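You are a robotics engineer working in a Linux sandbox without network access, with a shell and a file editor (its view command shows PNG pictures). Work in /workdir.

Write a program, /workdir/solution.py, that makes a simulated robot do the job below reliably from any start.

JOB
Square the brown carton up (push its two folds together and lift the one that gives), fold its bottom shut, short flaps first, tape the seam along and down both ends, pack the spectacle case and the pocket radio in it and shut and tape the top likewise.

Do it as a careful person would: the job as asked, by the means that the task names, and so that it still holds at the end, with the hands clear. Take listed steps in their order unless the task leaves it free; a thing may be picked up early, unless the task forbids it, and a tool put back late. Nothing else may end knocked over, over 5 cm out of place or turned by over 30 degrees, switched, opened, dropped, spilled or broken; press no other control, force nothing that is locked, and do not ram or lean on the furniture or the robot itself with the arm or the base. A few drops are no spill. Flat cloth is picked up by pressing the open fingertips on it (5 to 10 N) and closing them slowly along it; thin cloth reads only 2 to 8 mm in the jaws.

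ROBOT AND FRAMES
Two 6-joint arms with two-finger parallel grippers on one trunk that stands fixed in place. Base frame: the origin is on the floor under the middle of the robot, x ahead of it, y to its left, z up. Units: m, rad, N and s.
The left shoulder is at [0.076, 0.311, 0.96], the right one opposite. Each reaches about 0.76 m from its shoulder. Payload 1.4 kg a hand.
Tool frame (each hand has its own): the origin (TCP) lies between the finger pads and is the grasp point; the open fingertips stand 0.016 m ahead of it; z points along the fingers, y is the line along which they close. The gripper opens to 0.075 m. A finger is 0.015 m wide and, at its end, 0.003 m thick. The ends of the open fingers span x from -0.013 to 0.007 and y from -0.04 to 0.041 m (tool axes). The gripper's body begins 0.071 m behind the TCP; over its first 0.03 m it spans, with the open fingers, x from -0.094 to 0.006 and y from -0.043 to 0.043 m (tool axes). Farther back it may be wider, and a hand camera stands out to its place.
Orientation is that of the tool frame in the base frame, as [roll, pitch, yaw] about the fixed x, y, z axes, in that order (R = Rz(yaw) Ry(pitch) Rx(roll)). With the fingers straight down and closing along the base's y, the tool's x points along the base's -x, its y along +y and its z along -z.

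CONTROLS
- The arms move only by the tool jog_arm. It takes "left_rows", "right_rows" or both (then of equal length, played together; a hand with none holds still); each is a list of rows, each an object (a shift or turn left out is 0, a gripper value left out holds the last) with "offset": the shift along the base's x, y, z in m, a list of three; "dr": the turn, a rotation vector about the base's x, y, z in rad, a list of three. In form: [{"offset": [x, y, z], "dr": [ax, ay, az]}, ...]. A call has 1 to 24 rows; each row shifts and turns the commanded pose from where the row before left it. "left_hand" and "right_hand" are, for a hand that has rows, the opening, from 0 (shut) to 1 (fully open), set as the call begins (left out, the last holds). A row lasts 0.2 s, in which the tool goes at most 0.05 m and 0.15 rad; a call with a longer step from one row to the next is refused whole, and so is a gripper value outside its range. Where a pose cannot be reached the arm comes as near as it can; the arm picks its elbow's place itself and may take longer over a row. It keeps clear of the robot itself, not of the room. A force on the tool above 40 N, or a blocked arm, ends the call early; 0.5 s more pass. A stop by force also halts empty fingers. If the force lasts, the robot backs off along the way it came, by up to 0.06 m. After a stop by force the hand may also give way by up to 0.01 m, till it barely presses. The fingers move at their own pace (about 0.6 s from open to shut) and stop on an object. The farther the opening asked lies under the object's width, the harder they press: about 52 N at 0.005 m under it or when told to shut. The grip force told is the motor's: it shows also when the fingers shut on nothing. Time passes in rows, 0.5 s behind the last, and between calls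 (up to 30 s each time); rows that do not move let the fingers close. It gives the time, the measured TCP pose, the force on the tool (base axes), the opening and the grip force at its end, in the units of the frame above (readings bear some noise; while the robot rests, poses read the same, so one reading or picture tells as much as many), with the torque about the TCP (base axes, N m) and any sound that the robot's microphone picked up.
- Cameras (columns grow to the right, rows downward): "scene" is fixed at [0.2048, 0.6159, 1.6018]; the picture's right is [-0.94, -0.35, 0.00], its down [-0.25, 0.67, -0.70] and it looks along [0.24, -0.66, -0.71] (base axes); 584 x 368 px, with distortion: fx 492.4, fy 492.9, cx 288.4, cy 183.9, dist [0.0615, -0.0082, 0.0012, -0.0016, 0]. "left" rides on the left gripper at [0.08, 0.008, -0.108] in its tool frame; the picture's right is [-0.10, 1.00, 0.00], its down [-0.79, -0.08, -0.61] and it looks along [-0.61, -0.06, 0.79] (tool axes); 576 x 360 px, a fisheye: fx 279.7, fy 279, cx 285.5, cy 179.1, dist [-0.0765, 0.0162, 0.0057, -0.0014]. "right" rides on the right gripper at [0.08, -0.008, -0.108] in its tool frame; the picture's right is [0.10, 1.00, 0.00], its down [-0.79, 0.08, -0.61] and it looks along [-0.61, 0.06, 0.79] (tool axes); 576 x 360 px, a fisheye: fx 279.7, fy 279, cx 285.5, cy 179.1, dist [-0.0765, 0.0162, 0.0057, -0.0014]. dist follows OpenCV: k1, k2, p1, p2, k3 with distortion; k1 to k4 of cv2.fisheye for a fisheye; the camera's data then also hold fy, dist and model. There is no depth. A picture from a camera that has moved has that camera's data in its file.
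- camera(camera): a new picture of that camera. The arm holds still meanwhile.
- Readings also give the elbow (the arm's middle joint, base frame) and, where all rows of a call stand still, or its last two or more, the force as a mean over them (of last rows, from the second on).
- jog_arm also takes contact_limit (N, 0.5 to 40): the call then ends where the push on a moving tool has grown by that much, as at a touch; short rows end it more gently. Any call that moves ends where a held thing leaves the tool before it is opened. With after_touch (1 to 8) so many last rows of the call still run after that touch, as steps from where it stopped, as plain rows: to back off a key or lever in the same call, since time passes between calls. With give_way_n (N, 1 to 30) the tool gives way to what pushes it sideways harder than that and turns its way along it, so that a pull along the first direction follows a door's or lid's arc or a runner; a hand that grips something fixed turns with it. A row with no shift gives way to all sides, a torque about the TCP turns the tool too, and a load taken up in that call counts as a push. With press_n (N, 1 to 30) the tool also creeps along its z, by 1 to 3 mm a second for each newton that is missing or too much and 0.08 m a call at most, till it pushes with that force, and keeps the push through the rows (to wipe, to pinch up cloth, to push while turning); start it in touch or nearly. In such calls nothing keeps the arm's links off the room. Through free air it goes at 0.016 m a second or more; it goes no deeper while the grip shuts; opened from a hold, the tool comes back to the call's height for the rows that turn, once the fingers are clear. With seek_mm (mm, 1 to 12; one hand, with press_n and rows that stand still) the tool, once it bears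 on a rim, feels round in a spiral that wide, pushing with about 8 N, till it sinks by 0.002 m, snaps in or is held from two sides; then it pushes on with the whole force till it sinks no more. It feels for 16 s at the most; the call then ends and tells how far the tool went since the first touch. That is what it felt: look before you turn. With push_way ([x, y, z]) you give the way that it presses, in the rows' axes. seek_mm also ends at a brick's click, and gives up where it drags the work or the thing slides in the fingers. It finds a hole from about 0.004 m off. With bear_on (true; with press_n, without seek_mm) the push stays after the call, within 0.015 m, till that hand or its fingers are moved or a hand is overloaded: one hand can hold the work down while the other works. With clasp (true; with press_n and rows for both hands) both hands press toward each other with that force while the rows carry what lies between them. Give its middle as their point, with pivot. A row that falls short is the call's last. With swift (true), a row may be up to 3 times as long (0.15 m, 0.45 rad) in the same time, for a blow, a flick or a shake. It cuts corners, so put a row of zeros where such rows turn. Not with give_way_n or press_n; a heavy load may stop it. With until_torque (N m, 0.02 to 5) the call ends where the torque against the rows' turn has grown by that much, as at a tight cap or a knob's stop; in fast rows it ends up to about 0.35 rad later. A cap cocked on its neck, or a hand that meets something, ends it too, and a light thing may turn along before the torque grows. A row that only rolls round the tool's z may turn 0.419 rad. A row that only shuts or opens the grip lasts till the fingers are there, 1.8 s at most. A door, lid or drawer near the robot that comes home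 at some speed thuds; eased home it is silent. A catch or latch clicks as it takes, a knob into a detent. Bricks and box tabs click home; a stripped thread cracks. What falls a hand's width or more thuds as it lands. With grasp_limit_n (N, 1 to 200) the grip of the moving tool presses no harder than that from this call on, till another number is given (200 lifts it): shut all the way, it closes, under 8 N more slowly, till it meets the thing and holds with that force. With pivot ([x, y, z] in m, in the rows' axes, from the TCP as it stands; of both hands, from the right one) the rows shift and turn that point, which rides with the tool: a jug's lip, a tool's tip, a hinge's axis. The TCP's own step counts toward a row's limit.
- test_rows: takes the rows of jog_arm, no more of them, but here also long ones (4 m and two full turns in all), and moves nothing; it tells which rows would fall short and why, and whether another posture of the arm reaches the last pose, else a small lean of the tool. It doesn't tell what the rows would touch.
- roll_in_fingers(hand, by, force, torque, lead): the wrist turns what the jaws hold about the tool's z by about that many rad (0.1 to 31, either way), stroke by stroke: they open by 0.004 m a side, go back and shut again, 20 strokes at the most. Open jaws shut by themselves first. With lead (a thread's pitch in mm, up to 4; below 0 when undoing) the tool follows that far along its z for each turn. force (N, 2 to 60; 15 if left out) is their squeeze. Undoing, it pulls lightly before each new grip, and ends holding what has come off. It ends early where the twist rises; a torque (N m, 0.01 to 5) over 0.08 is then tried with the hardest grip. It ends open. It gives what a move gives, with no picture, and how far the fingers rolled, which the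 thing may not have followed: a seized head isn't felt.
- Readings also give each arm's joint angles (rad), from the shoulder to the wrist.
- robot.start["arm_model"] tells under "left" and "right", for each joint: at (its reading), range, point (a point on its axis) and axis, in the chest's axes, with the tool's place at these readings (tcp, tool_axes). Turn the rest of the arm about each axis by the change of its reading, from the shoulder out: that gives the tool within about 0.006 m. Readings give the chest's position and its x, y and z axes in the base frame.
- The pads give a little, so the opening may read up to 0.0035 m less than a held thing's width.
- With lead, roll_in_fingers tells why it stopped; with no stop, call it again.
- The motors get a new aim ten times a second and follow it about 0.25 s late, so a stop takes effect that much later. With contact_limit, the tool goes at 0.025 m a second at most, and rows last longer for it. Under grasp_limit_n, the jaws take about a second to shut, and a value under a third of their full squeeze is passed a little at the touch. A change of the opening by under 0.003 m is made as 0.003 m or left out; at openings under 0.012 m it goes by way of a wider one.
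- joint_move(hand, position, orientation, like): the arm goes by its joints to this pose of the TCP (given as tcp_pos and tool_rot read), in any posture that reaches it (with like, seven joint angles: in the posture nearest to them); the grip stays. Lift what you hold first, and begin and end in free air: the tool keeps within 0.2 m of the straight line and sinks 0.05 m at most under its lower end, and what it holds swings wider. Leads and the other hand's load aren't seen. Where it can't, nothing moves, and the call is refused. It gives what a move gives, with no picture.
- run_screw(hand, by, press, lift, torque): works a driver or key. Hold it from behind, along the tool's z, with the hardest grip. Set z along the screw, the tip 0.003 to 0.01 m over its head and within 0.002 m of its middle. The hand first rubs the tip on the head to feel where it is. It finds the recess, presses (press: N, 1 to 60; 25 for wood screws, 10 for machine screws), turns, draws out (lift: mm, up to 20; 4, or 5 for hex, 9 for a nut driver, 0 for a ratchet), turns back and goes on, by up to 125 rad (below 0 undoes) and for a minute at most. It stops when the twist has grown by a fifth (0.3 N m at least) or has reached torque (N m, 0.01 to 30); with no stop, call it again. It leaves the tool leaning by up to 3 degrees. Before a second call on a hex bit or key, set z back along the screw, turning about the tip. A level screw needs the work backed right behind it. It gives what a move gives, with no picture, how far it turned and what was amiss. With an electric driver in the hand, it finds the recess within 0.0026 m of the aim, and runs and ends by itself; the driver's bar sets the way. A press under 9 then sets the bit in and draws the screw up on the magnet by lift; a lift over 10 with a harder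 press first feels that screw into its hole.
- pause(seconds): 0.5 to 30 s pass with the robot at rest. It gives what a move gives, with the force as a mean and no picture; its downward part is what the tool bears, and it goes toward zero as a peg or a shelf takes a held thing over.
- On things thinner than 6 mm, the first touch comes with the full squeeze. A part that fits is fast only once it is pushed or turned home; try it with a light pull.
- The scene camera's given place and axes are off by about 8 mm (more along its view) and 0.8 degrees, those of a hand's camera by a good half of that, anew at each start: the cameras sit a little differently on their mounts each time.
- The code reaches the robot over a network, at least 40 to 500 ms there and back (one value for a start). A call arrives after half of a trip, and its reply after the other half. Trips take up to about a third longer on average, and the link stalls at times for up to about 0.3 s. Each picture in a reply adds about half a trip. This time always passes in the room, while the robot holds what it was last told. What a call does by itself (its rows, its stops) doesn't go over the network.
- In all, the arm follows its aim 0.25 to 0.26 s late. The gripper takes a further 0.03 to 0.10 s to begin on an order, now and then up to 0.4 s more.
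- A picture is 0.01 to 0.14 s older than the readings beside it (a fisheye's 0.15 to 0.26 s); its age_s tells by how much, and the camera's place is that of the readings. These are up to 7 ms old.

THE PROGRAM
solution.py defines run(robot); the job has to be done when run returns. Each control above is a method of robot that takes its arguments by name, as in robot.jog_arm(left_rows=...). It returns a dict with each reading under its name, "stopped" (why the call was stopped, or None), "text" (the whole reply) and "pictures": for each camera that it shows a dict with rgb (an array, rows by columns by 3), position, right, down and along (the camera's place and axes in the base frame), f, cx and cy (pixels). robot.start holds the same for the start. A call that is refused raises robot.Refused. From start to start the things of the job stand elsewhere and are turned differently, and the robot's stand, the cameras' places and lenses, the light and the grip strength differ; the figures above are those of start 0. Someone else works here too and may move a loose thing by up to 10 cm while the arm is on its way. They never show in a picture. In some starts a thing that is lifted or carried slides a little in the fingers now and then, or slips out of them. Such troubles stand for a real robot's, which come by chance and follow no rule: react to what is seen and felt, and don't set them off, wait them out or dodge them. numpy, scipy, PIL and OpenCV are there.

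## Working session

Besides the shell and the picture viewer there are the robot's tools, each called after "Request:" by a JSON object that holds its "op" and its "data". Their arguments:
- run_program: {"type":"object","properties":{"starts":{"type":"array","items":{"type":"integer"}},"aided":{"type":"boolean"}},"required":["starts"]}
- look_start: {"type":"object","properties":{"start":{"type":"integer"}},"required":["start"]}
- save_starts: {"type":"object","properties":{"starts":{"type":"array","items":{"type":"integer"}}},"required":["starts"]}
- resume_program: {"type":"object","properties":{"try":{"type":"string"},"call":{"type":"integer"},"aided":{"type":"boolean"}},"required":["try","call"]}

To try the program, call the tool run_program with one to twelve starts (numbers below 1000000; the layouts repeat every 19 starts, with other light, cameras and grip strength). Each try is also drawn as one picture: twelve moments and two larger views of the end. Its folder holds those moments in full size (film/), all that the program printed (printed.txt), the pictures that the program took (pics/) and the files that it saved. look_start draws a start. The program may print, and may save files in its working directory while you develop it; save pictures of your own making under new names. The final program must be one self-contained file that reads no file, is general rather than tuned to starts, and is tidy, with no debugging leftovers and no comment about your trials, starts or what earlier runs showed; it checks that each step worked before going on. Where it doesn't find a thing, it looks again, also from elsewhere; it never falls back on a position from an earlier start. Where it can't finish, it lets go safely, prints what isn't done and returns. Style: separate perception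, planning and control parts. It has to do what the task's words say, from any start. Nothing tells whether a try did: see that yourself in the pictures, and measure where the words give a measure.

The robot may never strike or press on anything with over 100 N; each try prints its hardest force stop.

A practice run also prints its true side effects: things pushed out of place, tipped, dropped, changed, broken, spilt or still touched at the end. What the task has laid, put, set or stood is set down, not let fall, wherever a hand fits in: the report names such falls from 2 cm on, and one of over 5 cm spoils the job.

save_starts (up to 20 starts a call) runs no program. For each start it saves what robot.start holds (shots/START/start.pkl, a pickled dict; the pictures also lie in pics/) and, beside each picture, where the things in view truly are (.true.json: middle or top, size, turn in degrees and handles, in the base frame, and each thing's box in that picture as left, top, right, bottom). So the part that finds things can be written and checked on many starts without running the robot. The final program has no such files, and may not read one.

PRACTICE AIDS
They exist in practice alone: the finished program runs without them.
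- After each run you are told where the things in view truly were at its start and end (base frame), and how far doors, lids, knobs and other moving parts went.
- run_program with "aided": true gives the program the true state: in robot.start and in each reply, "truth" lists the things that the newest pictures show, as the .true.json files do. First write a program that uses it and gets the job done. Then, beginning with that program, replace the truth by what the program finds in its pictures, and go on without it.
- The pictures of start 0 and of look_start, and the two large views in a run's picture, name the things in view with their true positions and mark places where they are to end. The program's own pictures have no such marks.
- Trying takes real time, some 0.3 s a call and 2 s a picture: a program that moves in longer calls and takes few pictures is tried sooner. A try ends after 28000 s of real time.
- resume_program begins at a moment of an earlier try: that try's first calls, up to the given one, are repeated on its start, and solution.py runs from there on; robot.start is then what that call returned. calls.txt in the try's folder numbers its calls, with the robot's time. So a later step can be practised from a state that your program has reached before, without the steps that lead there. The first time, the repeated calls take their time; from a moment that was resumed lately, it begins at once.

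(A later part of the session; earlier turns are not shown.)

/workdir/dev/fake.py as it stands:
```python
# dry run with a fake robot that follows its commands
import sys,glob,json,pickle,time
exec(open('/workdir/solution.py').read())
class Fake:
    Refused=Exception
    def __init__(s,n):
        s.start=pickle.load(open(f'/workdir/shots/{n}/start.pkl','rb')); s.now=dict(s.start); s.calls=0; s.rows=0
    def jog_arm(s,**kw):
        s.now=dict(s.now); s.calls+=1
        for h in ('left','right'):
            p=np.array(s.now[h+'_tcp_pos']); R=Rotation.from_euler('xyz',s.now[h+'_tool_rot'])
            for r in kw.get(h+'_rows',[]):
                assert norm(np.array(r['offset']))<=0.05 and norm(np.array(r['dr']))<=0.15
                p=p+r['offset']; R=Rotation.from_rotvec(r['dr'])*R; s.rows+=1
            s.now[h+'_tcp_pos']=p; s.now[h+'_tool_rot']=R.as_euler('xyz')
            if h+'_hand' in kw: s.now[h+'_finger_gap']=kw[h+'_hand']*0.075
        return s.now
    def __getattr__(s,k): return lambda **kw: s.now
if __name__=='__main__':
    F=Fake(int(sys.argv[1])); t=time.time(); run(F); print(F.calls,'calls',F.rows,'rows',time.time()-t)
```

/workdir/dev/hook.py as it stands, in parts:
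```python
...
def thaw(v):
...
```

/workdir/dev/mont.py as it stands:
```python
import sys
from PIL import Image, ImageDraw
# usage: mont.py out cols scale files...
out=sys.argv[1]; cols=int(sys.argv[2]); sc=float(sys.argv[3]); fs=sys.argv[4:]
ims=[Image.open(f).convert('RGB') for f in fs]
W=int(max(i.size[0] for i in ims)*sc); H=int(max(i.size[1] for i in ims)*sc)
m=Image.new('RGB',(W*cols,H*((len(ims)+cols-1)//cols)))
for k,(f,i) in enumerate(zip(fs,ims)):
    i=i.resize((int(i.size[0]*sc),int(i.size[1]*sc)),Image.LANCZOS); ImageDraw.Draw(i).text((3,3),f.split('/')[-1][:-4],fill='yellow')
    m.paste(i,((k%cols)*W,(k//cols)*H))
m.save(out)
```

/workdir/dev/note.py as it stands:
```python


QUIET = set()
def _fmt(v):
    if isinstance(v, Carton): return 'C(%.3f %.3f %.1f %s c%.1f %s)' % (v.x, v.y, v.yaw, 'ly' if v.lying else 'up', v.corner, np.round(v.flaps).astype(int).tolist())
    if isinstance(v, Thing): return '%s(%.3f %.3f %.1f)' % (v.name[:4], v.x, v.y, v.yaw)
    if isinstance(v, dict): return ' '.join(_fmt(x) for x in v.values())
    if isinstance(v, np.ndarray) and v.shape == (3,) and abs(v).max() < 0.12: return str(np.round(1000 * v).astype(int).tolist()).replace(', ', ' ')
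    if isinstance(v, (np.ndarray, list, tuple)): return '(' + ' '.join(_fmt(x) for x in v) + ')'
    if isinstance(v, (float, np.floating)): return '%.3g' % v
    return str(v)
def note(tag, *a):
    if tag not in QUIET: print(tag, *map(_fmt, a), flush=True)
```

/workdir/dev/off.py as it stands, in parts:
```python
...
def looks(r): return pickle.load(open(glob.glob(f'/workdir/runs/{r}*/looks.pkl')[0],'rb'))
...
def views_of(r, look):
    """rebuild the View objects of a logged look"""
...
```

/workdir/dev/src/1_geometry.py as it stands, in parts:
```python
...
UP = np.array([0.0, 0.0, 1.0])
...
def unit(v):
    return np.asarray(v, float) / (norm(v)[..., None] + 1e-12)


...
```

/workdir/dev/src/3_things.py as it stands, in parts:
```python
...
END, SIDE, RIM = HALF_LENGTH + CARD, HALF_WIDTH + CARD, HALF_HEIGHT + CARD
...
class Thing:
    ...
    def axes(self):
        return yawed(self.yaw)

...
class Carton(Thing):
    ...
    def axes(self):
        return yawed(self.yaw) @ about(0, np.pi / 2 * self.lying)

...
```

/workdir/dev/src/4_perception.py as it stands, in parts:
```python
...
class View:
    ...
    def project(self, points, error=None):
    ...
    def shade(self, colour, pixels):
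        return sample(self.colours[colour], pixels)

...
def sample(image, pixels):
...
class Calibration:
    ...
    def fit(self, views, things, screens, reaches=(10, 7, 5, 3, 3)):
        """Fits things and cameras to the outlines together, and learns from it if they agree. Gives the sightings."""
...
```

View /workdir/runs/069_start0/film.png

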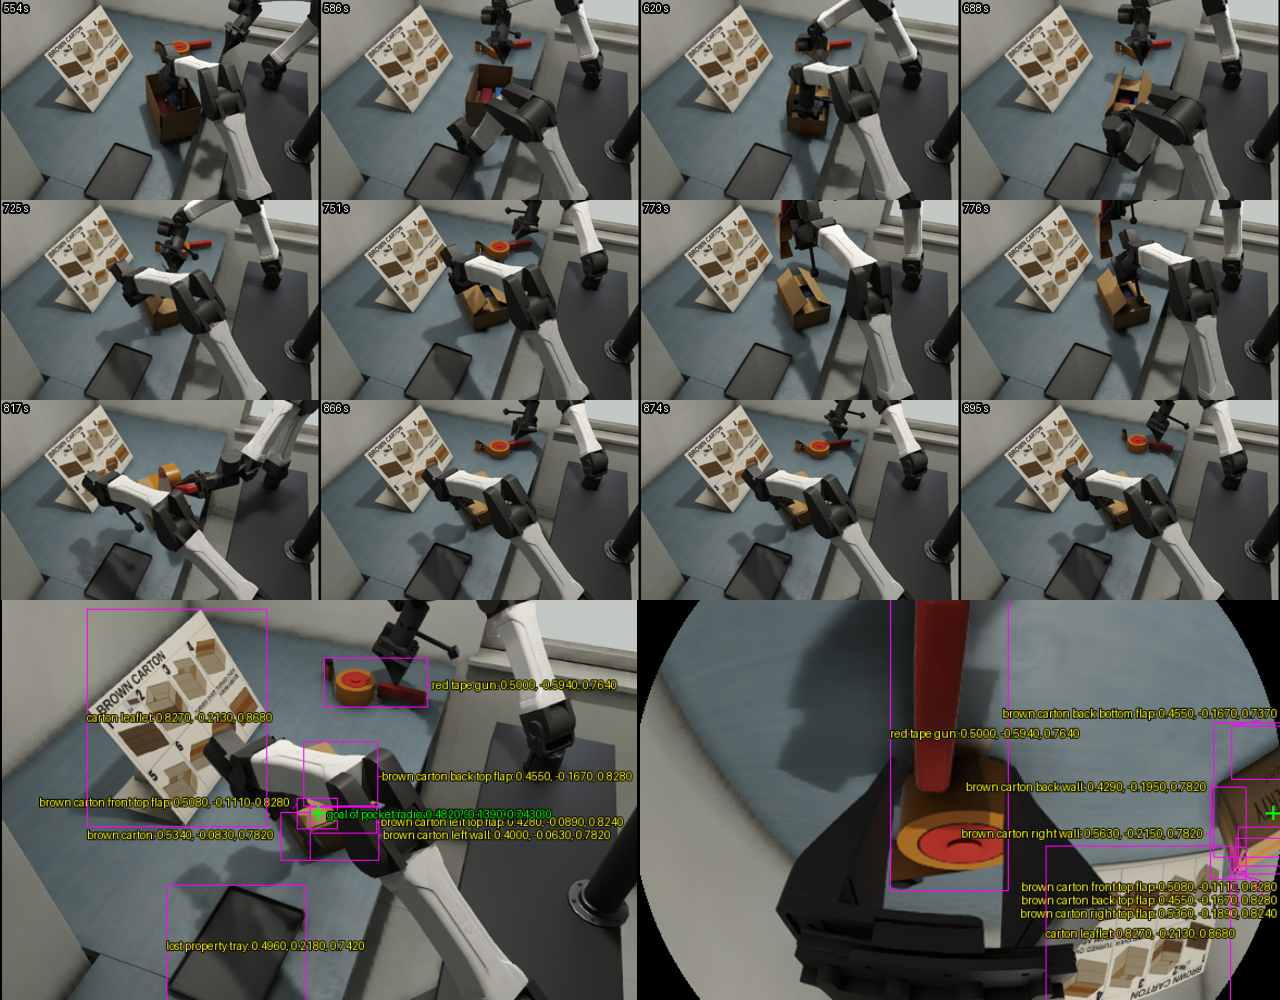

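```bash
cd /workdir; grep roll runs/069_start0/detail.txt | sed 's/rip//g' | cut -c1-100; ls runs/069_start0/pics runs/069_start0/film
```

```text
roll (0.18 0.03 80) [7 1 4] [0 0 0] 
roll (0.17 -0.02 80) [4 3 9] [0 0 0] 
roll (0.155 -0.045 80) [0 2 1] [0 0 0] 
roll (0.145 -0.045 80) [1 -2 -6] [0 0 0] 
roll (0.135 -0.045 80) [1 1 1] [0 0 0] 
roll (0.125 -0.045 80 -2) [5 0 2] [5 0 0] 
roll (0.125 -0.045 80 -3.5) [-2 -1 2] [3 0 0] 
roll (0.125 -0.045 80 -4.5) [-1 0 1] [3 0 0] 
roll (0.125 -0.035 80 -4.5 1) [0 0 -3] [3 0 0] 
roll (0.125 -0.022 80 -4.5 1) [0 0 -2] [2 0 0] 
roll (0.125 -0.01 80 -4.5 1) [-2 3 3] [0 0 0] 
roll (0.1 0.012 80 -1 -4) [-15 -7 -8] [0 0 -8] 
roll (0.085 0.012 79 -1 -6) [-3 -1 -2] [0 0 -10] 
roll (0.07 0.012 79 -1 -6) [5 4 0] [0 0 -9] 
roll (0.06 0.012 70 -1 -7) [1 1 1] [0 0 -8] 
roll (0.045 0.012 61 -1 -7) [-1 1 1] [0 0 -7] 
roll (0.03 0.012 52 -1 -7) [-2 -2 1] [0 0 -6] 
roll (0.005 0.012 45 -1 -7) [-1 1 0] [0 0 -6] 
roll (-0.02 0.012 40 -1 -7) [-2 0 0] [0 0 -6] 
roll (-0.045 0.012 37 -1 -7) [2 -2 0] [0 0 -6] 
roll (-0.07 0.012 35 -1 -7) [0 -1 -1] [0 0 -7] 
roll (-0.09 0.012 33 -1 -5) [1 -1 1] [0 0 -5] 
roll (-0.105 0.012 31 -1 -5) [-1 -1 0] [0 0 -5] 
roll (-0.127 -0.008 28 1 -1) [2 0 -3] [0 0 -5] 
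roll (-0.125 -0.01 28 3 -1) [1 -2 -1] [1 0 -5] 
roll (-0.125 -0.02 28 4.5 -1) [2 -2 4] [3 0 -5] 
roll (-0.125 -0.033 28 4.5 -1) [9 -6 1] [11 0 -5] 
roll (-0.125 -0.045 28 4.5 -1) [1 2 1] [13 0 -5] 
roll (-0.125 -0.045 36 3.5 -1) [-1 3 -3] [12 0 -5] snap, 
roll (-0.125 -0.045 44 3.5 -1) [1 -1 -1] [13 0 -5] snap, 
roll (-0.125 -0.045 52 3.5 -1) [0 0 1] [12 0 -5] snap, snap
roll (-0.125 -0.045 56 3.5 -1) [-2 2 1] [10 0 -5] snap, snap
roll (-0.16 0.05 56) [9 -2 0] [10 0 -5] snap, snap
runs/069_start0/film:
00_554s.png
01_586s.png
02_620s.png
03_688s.png
04_725s.png
05_751s.png
06_773s.png
07_776s.png
08_817s.png
09_866s.png
10_874s.png
11_895s.png

runs/069_start0/pics:
622_left.json
622_left.png
623_right.json
623_right.png
624_scene.json
624_scene.png
635_left.json
635_left.png
636_scene.json
636_scene.png
639_left.json
639_left.png
640_right.json
640_right.png
641_scene.json
641_scene.png
697_left.json
697_left.png
698_right.json
698_right.png
699_scene.json
699_scene.png
703_left.json
703_left.png
704_right.json
704_right.png
705_scene.json
705_scene.png
```

```bash
cd /workdir; cd runs/069_start0/pics; python /workdir/dev/mont.py /tmp/m.png 2 1.4 697_left.png 698_right.png 635_left.png 636_scene.png
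```

```text
(no output)
```

View /tmp/m.png

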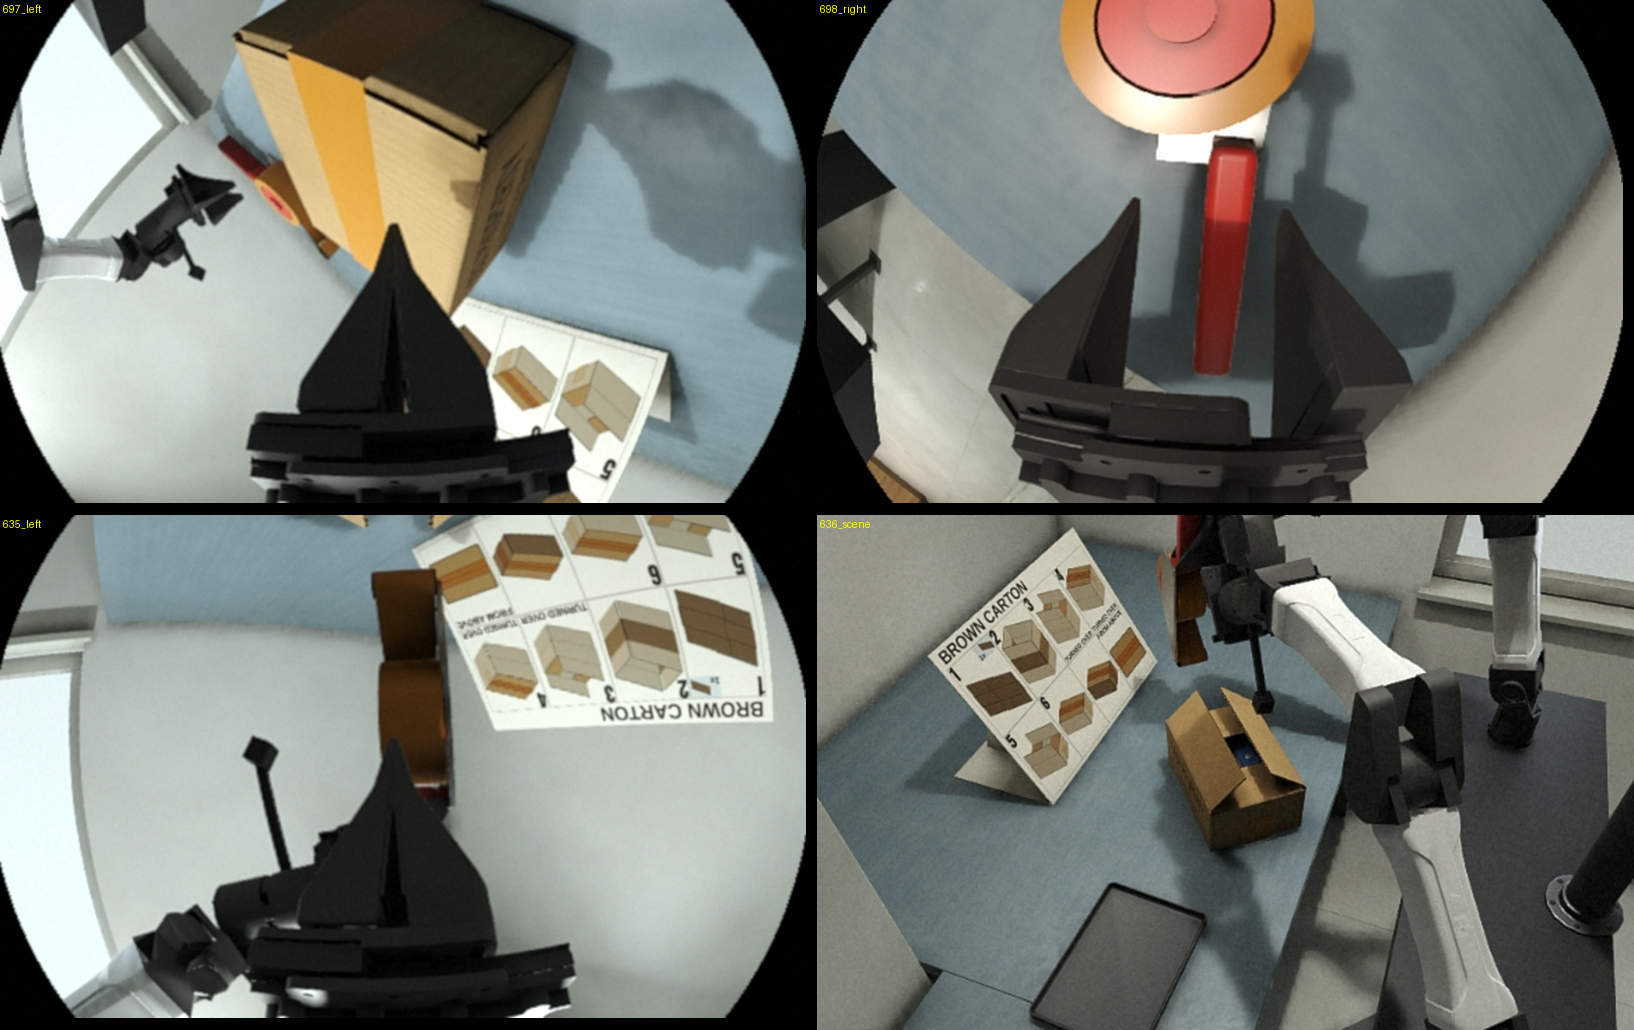

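```bash
cd /workdir; cat > /tmp/t.py <<'E'
exec(open('/workdir/dev/off.py').read())
# tape visibility: warmth on seam vs beside, per face
def warm(v):
    r,g,b=np.moveaxis(np.log(cv2.GaussianBlur(np.float32(v.lens['rgb']),(0,0),0.7)+4),-1,0); return r-b
for r in ('059','064','069'):
  for L in looks(r):
    if L['name']!='carton': continue
    W=thaw(L['world']); C=W.carton
    if C.lying or min(C.flaps)<80: continue
    V,cal=views_of(r,L); s=cal.fit(V,[C],[],(20,14,9,6,4,3))[0]; C=s.thing; print(r,L['call'],L['by'][:2],'%.2f'%s.agreement)
    for v in V:
        w=warm(v); ys=np.arange(-.06,.061,.01)
        for nm,p,n in (('topL',[-.08,0,RIM],UP),('topR',[.08,0,RIM],UP),('L25',[-END,0,RIM-.025],[-1,0,0]),('L45',[-END,0,RIM-.045],[-1,0,0]),('L65',[-END,0,RIM-.065],[-1,0,0]),('R25',[END,0,RIM-.025],[1,0,0]),('R45',[END,0,RIM-.045],[1,0,0])):
            P=C.centre+(np.array(p)+np.outer(ys,[0,1,0]))@C.axes.T; f=unit(v.place-P[6])@(C.axes@n); px=v.project(P)
            if f>.2 and v.shade('seen',px).min()>.5 and v.shade('brown',px).min()>.3: print('  ',v.name,nm,'%.1f'%f,(100*sample(w,px)).round().astype(int))
E
python /tmp/t.py
```

```text
059 275 ['check', 'seal'] 0.92
   left topL 0.4 [ 50  49  50  51  78 125 125 127 129  62  54  54  60]
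   left topR 0.2 [ 48  47  47  50  91 107 107 109 118  53  49  50  49]
064 282 ['approach', 'clasp'] 0.92
   left L25 0.4 [54 54 54 30 32 32 33 31 39 56 53 57 57]
   left L45 0.4 [50 52 52 43 46 43 39 37 49 53 56 51 55]
   left L65 0.4 [51 51 52 55 56 53 53 49 49 54 53 54 52]
   right R25 0.2 [79 77 78 78 95 96 93 90 88 84 80 78 79]
   right R45 0.2 [76 78 77 77 92 92 92 91 91 88 81 79 78]
   scene topL 0.7 [ 58  59  59  60 120 154 150 155 144  67  61  62  61]
   scene topR 0.6 [ 58  56  59  59 130 155 156 157 144  63  58  59  58]
   scene L25 0.5 [65 62 68 61 63 51 53 70 87 68 62 51 73]
064 298 ['approach', 'clasp'] 0.86
   left L65 0.7 [53 54 46 51 51 51 50 53 49 52 51 52 50]
   right R25 0.4 [71 71 73 72 86 89 90 86 87 83 74 74 74]
   right R45 0.4 [ 67  70  68  70  91  96  99  99 100  88  72  74  72]
   scene topL 0.7 [ 60  59  60  62 140 148 149 155 143  62  59  62  62]
   scene topR 0.6 [ 57  55  57  61 140 150 151 155 140  59  57  57  56]
069 638 ['check', 'seal'] 0.75
   left topL 0.4 [ 45  45  44  44 114 121 119 118 119  44  44  45  46]
   left L25 0.5 [52 47 49 49 68 75 72 74 73 48 45 47 47]
```

```bash
cd /workdir; grep roll runs/069_start0/detail.txt | cut -c1-80 | sed -n 5,14p; sed -n '/^58[3-9]/,/^600/p' runs/069_start0/calls.txt | tr '\n' ';'; cat dev/h_trace.py; cat dev/dry.sh; wc dev/dry.py dev/fake.py; cat dev/dry.py
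```

```text
roll (0.135 -0.045 80) [1 1 1] [0 0 0] 
roll (0.125 -0.045 80 -2) [5 0 2] [5 0 0] 
roll (0.125 -0.045 80 -3.5) [-2 -1 2] [3 0 0] 
roll (0.125 -0.045 80 -4.5) [-1 0 1] [3 0 0] rip
roll (0.125 -0.035 80 -4.5 1) [0 0 -3] [3 0 0] rip
roll (0.125 -0.022 80 -4.5 1) [0 0 -2] [2 0 0] riprip
roll (0.125 -0.01 80 -4.5 1) [-2 3 3] [0 0 0] ripriprip
roll (0.1 0.012 80 -1 -4) [-15 -7 -8] [0 0 -8] ripripriprip
roll (0.085 0.012 79 -1 -6) [-3 -1 -2] [0 0 -10] ripripriprip
roll (0.07 0.012 79 -1 -6) [5 4 0] [0 0 -9] ripripripriprip
583 777.5 s jog_arm;584 778.5 s jog_arm;585 780.4 s jog_arm;586 782.2 s jog_arm;587 783.9 s jog_arm;588 784.6 s jog_arm;589 785.6 s jog_arm;590 787.0 s jog_arm;591 788.5 s jog_arm;592 789.5 s jog_arm;593 790.5 s jog_arm;594 792.3 s jog_arm;595 793.5 s jog_arm;596 794.7 s jog_arm;597 795.9 s jog_arm;598 797.1 s jog_arm;599 798.3 s jog_arm;600 801.1 s jog_arm;TRACE = {'peek'}
_note2 = note
def peek(tag=''):
    j = JOB[0]; TRUTH.clear()
    for c in ('scene', 'left', 'right'): j.arms.call('camera', camera=c)
    o = true_carton(TRUTH); W = {n.split()[2]: np.array(t['centre']) for n, t in TRUTH.items() if n.endswith('wall')}
    tips = []
    if 'left' in W and 'right' in W:
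        u = unit(W['right'] - W['left']); f = np.cross(UP, u); tips = [(j.arms.point(h) - W[h]) @ np.stack([u, f, UP], 1) for h in HANDS]
    print('  #%d' % CALL[0], tag, _fmt(o.get('c', ZERO)), 'yaw %.0f roll %.0f tilt %s corner %s' % (o.get('yaw', 0), o.get('roll', 0), o.get('tilt'), o.get('corner')), o['flaps'], *map(_fmt, tips),
          *[np.round(j.arms.reading[h + '_force'], 0).astype(int).tolist() for h in HANDS])
def note(tag, *a):
    _note2(tag, *a)
    if tag in TRACE: peek(_fmt(a[0]))
#!/bin/bash
cd /workdir/dev; a=(); b=(); i=0; for s in "$@"; do if ((i++%2)); then b+=($s); else a+=($s); fi; done
export OMP_NUM_THREADS=1 OPENBLAS_NUM_THREADS=1
python dry.py ${a[@]} > /tmp/d1.txt 2>&1 & python dry.py ${b[@]} > /tmp/d2.txt 2>&1; wait
cat /tmp/d1.txt /tmp/d2.txt | sed 's/attitude left /L/; s/attitude right /R/; s/ place//; s/^ *//' | grep -v '^[LR]1\.[0-9]*$' | uniq | tr '\n' ';' | sed 's/=====/\n=====/g'; echo
  53  216 3364 dev/dry.py
  20   65 1056 dev/fake.py
  73  281 4420 total
# dry run with stub eyes: python dry.py starts...
import sys,glob,json,pickle,time,traceback
for f in sorted(glob.glob('/workdir/dev/src/*.py'))+['/workdir/dev/note.py']: exec(compile(open(f).read(),f,'exec'))
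_rj=read_joints; exec(open('/workdir/dev/tru.py').read()); read_joints=_rj
QUIET|={'clasp','fold','roll','gap','pressing','STEP'}
class Fake:
    Refused=Exception
    def __init__(s,n):
        s.start=pickle.load(open(f'/workdir/shots/{n}/start.pkl','rb')); s.now=dict(s.start); s.calls=0; s.rows=0; s.pics=0
    def jog_arm(s,**kw):
        s.now=dict(s.now); s.calls+=1
        for h in ('left','right'):
            p=np.array(s.now[h+'_tcp_pos']); R=Rotation.from_euler('xyz',s.now[h+'_tool_rot'])
            for r in kw.get(h+'_rows',[]):
                assert norm(np.array(r['offset']))<=0.05 and norm(np.array(r['dr']))<=0.15
                p=p+r['offset']; R=Rotation.from_rotvec(r['dr'])*R; s.rows+=1
            s.now[h+'_tcp_pos']=p; s.now[h+'_tool_rot']=R.as_euler('xyz')
            if h+'_hand' in kw: s.now[h+'_finger_gap']=kw[h+'_hand']*0.075 if 'grasp_limit_n' not in kw else s.width
        return s.now
    def __getattr__(s,k): return lambda **kw: s.now
LAY=pickle.load(open('/workdir/dev/layouts.pkl','rb'))
def survey_(s,views):
    for k,v in LAY[N].items():
        if k=='front': s.world.front=v
        else: s.world.put({'carton':lambda *a:Carton(*a,corner=2.0),'tape gun':Gun,'spectacle case':Case,'pocket radio':Radio,'tray':Tray,'leaflet':Leaflet}[k](*v))
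    return True
def shoot_(s,names=(1,2,3)): s.arms.robot.pics+=len(names); return []
Eyes.survey=survey_; Eyes.shoot=shoot_; Eyes.first_views=shoot_; Eyes.locate=lambda s,n,v: True
_send=Arms.send; _take=Worker.take
def send_(s,aims,step=0.02,**o):
    for h,P in aims.items():
        cmd=[s.lead(h,a) for a in P]; off=max(norm(c[0]-a.pose()[0]) for c,a in zip(cmd,P))
        m=ARMS[h].solve(*poses_of(P))[1].min(); mc=ARMS[h].solve(*map(np.array,zip(*cmd)))[1].min()
        if m<0.08 or mc<0.02 or (off>0.078 and sys._getframe(2).f_code.co_name!='prise'): print('   !!',h,'margin %.2f cmd %.2f offset %.3f'%(m,mc,off),sys._getframe(1).f_code.co_name,sys._getframe(2).f_code.co_name,sys._getframe(3).f_code.co_name)
    _send(s,aims,step,**o); s.robot.now=s.reading=dict(s.reading); keep=s.robot.now
    for h,P in aims.items():
        p,R=P[-1].pose(); keep[h+'_tcp_pos']=p; keep[h+'_tool_rot']=Rotation.from_matrix(R).as_euler('xyz')
    a,b=(s.spheres(h) for h in HANDS); d=(sphere_distance(a[:,:3],b)-a[:,3]).min()
    if d<0.025: print('   !! hands %.3f'%d,sys._getframe(2).f_code.co_name,sys._getframe(3).f_code.co_name)
    return {h:ZERO for h in aims}
def jog_(s,**kw):
    s.calls+=1; s.now=dict(s.now)
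    for h in HANDS:
        s.rows+=len(kw.get(h+'_rows',[]))
        if h+'_hand' in kw: s.now[h+'_finger_gap']=kw[h+'_hand']*0.075 if 'grasp_limit_n' not in kw else s.width
    return s.now
def take_(s,hand,grasp,*a): s.arms.robot.width=grasp.kind.width; return _take(s,hand,grasp,*a)
Arms.send=send_; Worker.take=take_; Fake.jog_arm=jog_
for N in map(int,sys.argv[1:]):
    print('=====',N); F=Fake(N); t=time.time()
    try: run(F)
    except Exception as e: print('FAIL',repr(e),[f.name+':%d'%f.lineno for f in traceback.extract_tb(e.__traceback__)[2:]])
    print(F.calls,'calls',F.rows,'rows',F.pics,'pictures','%.0f s'%(time.time()-t))
```

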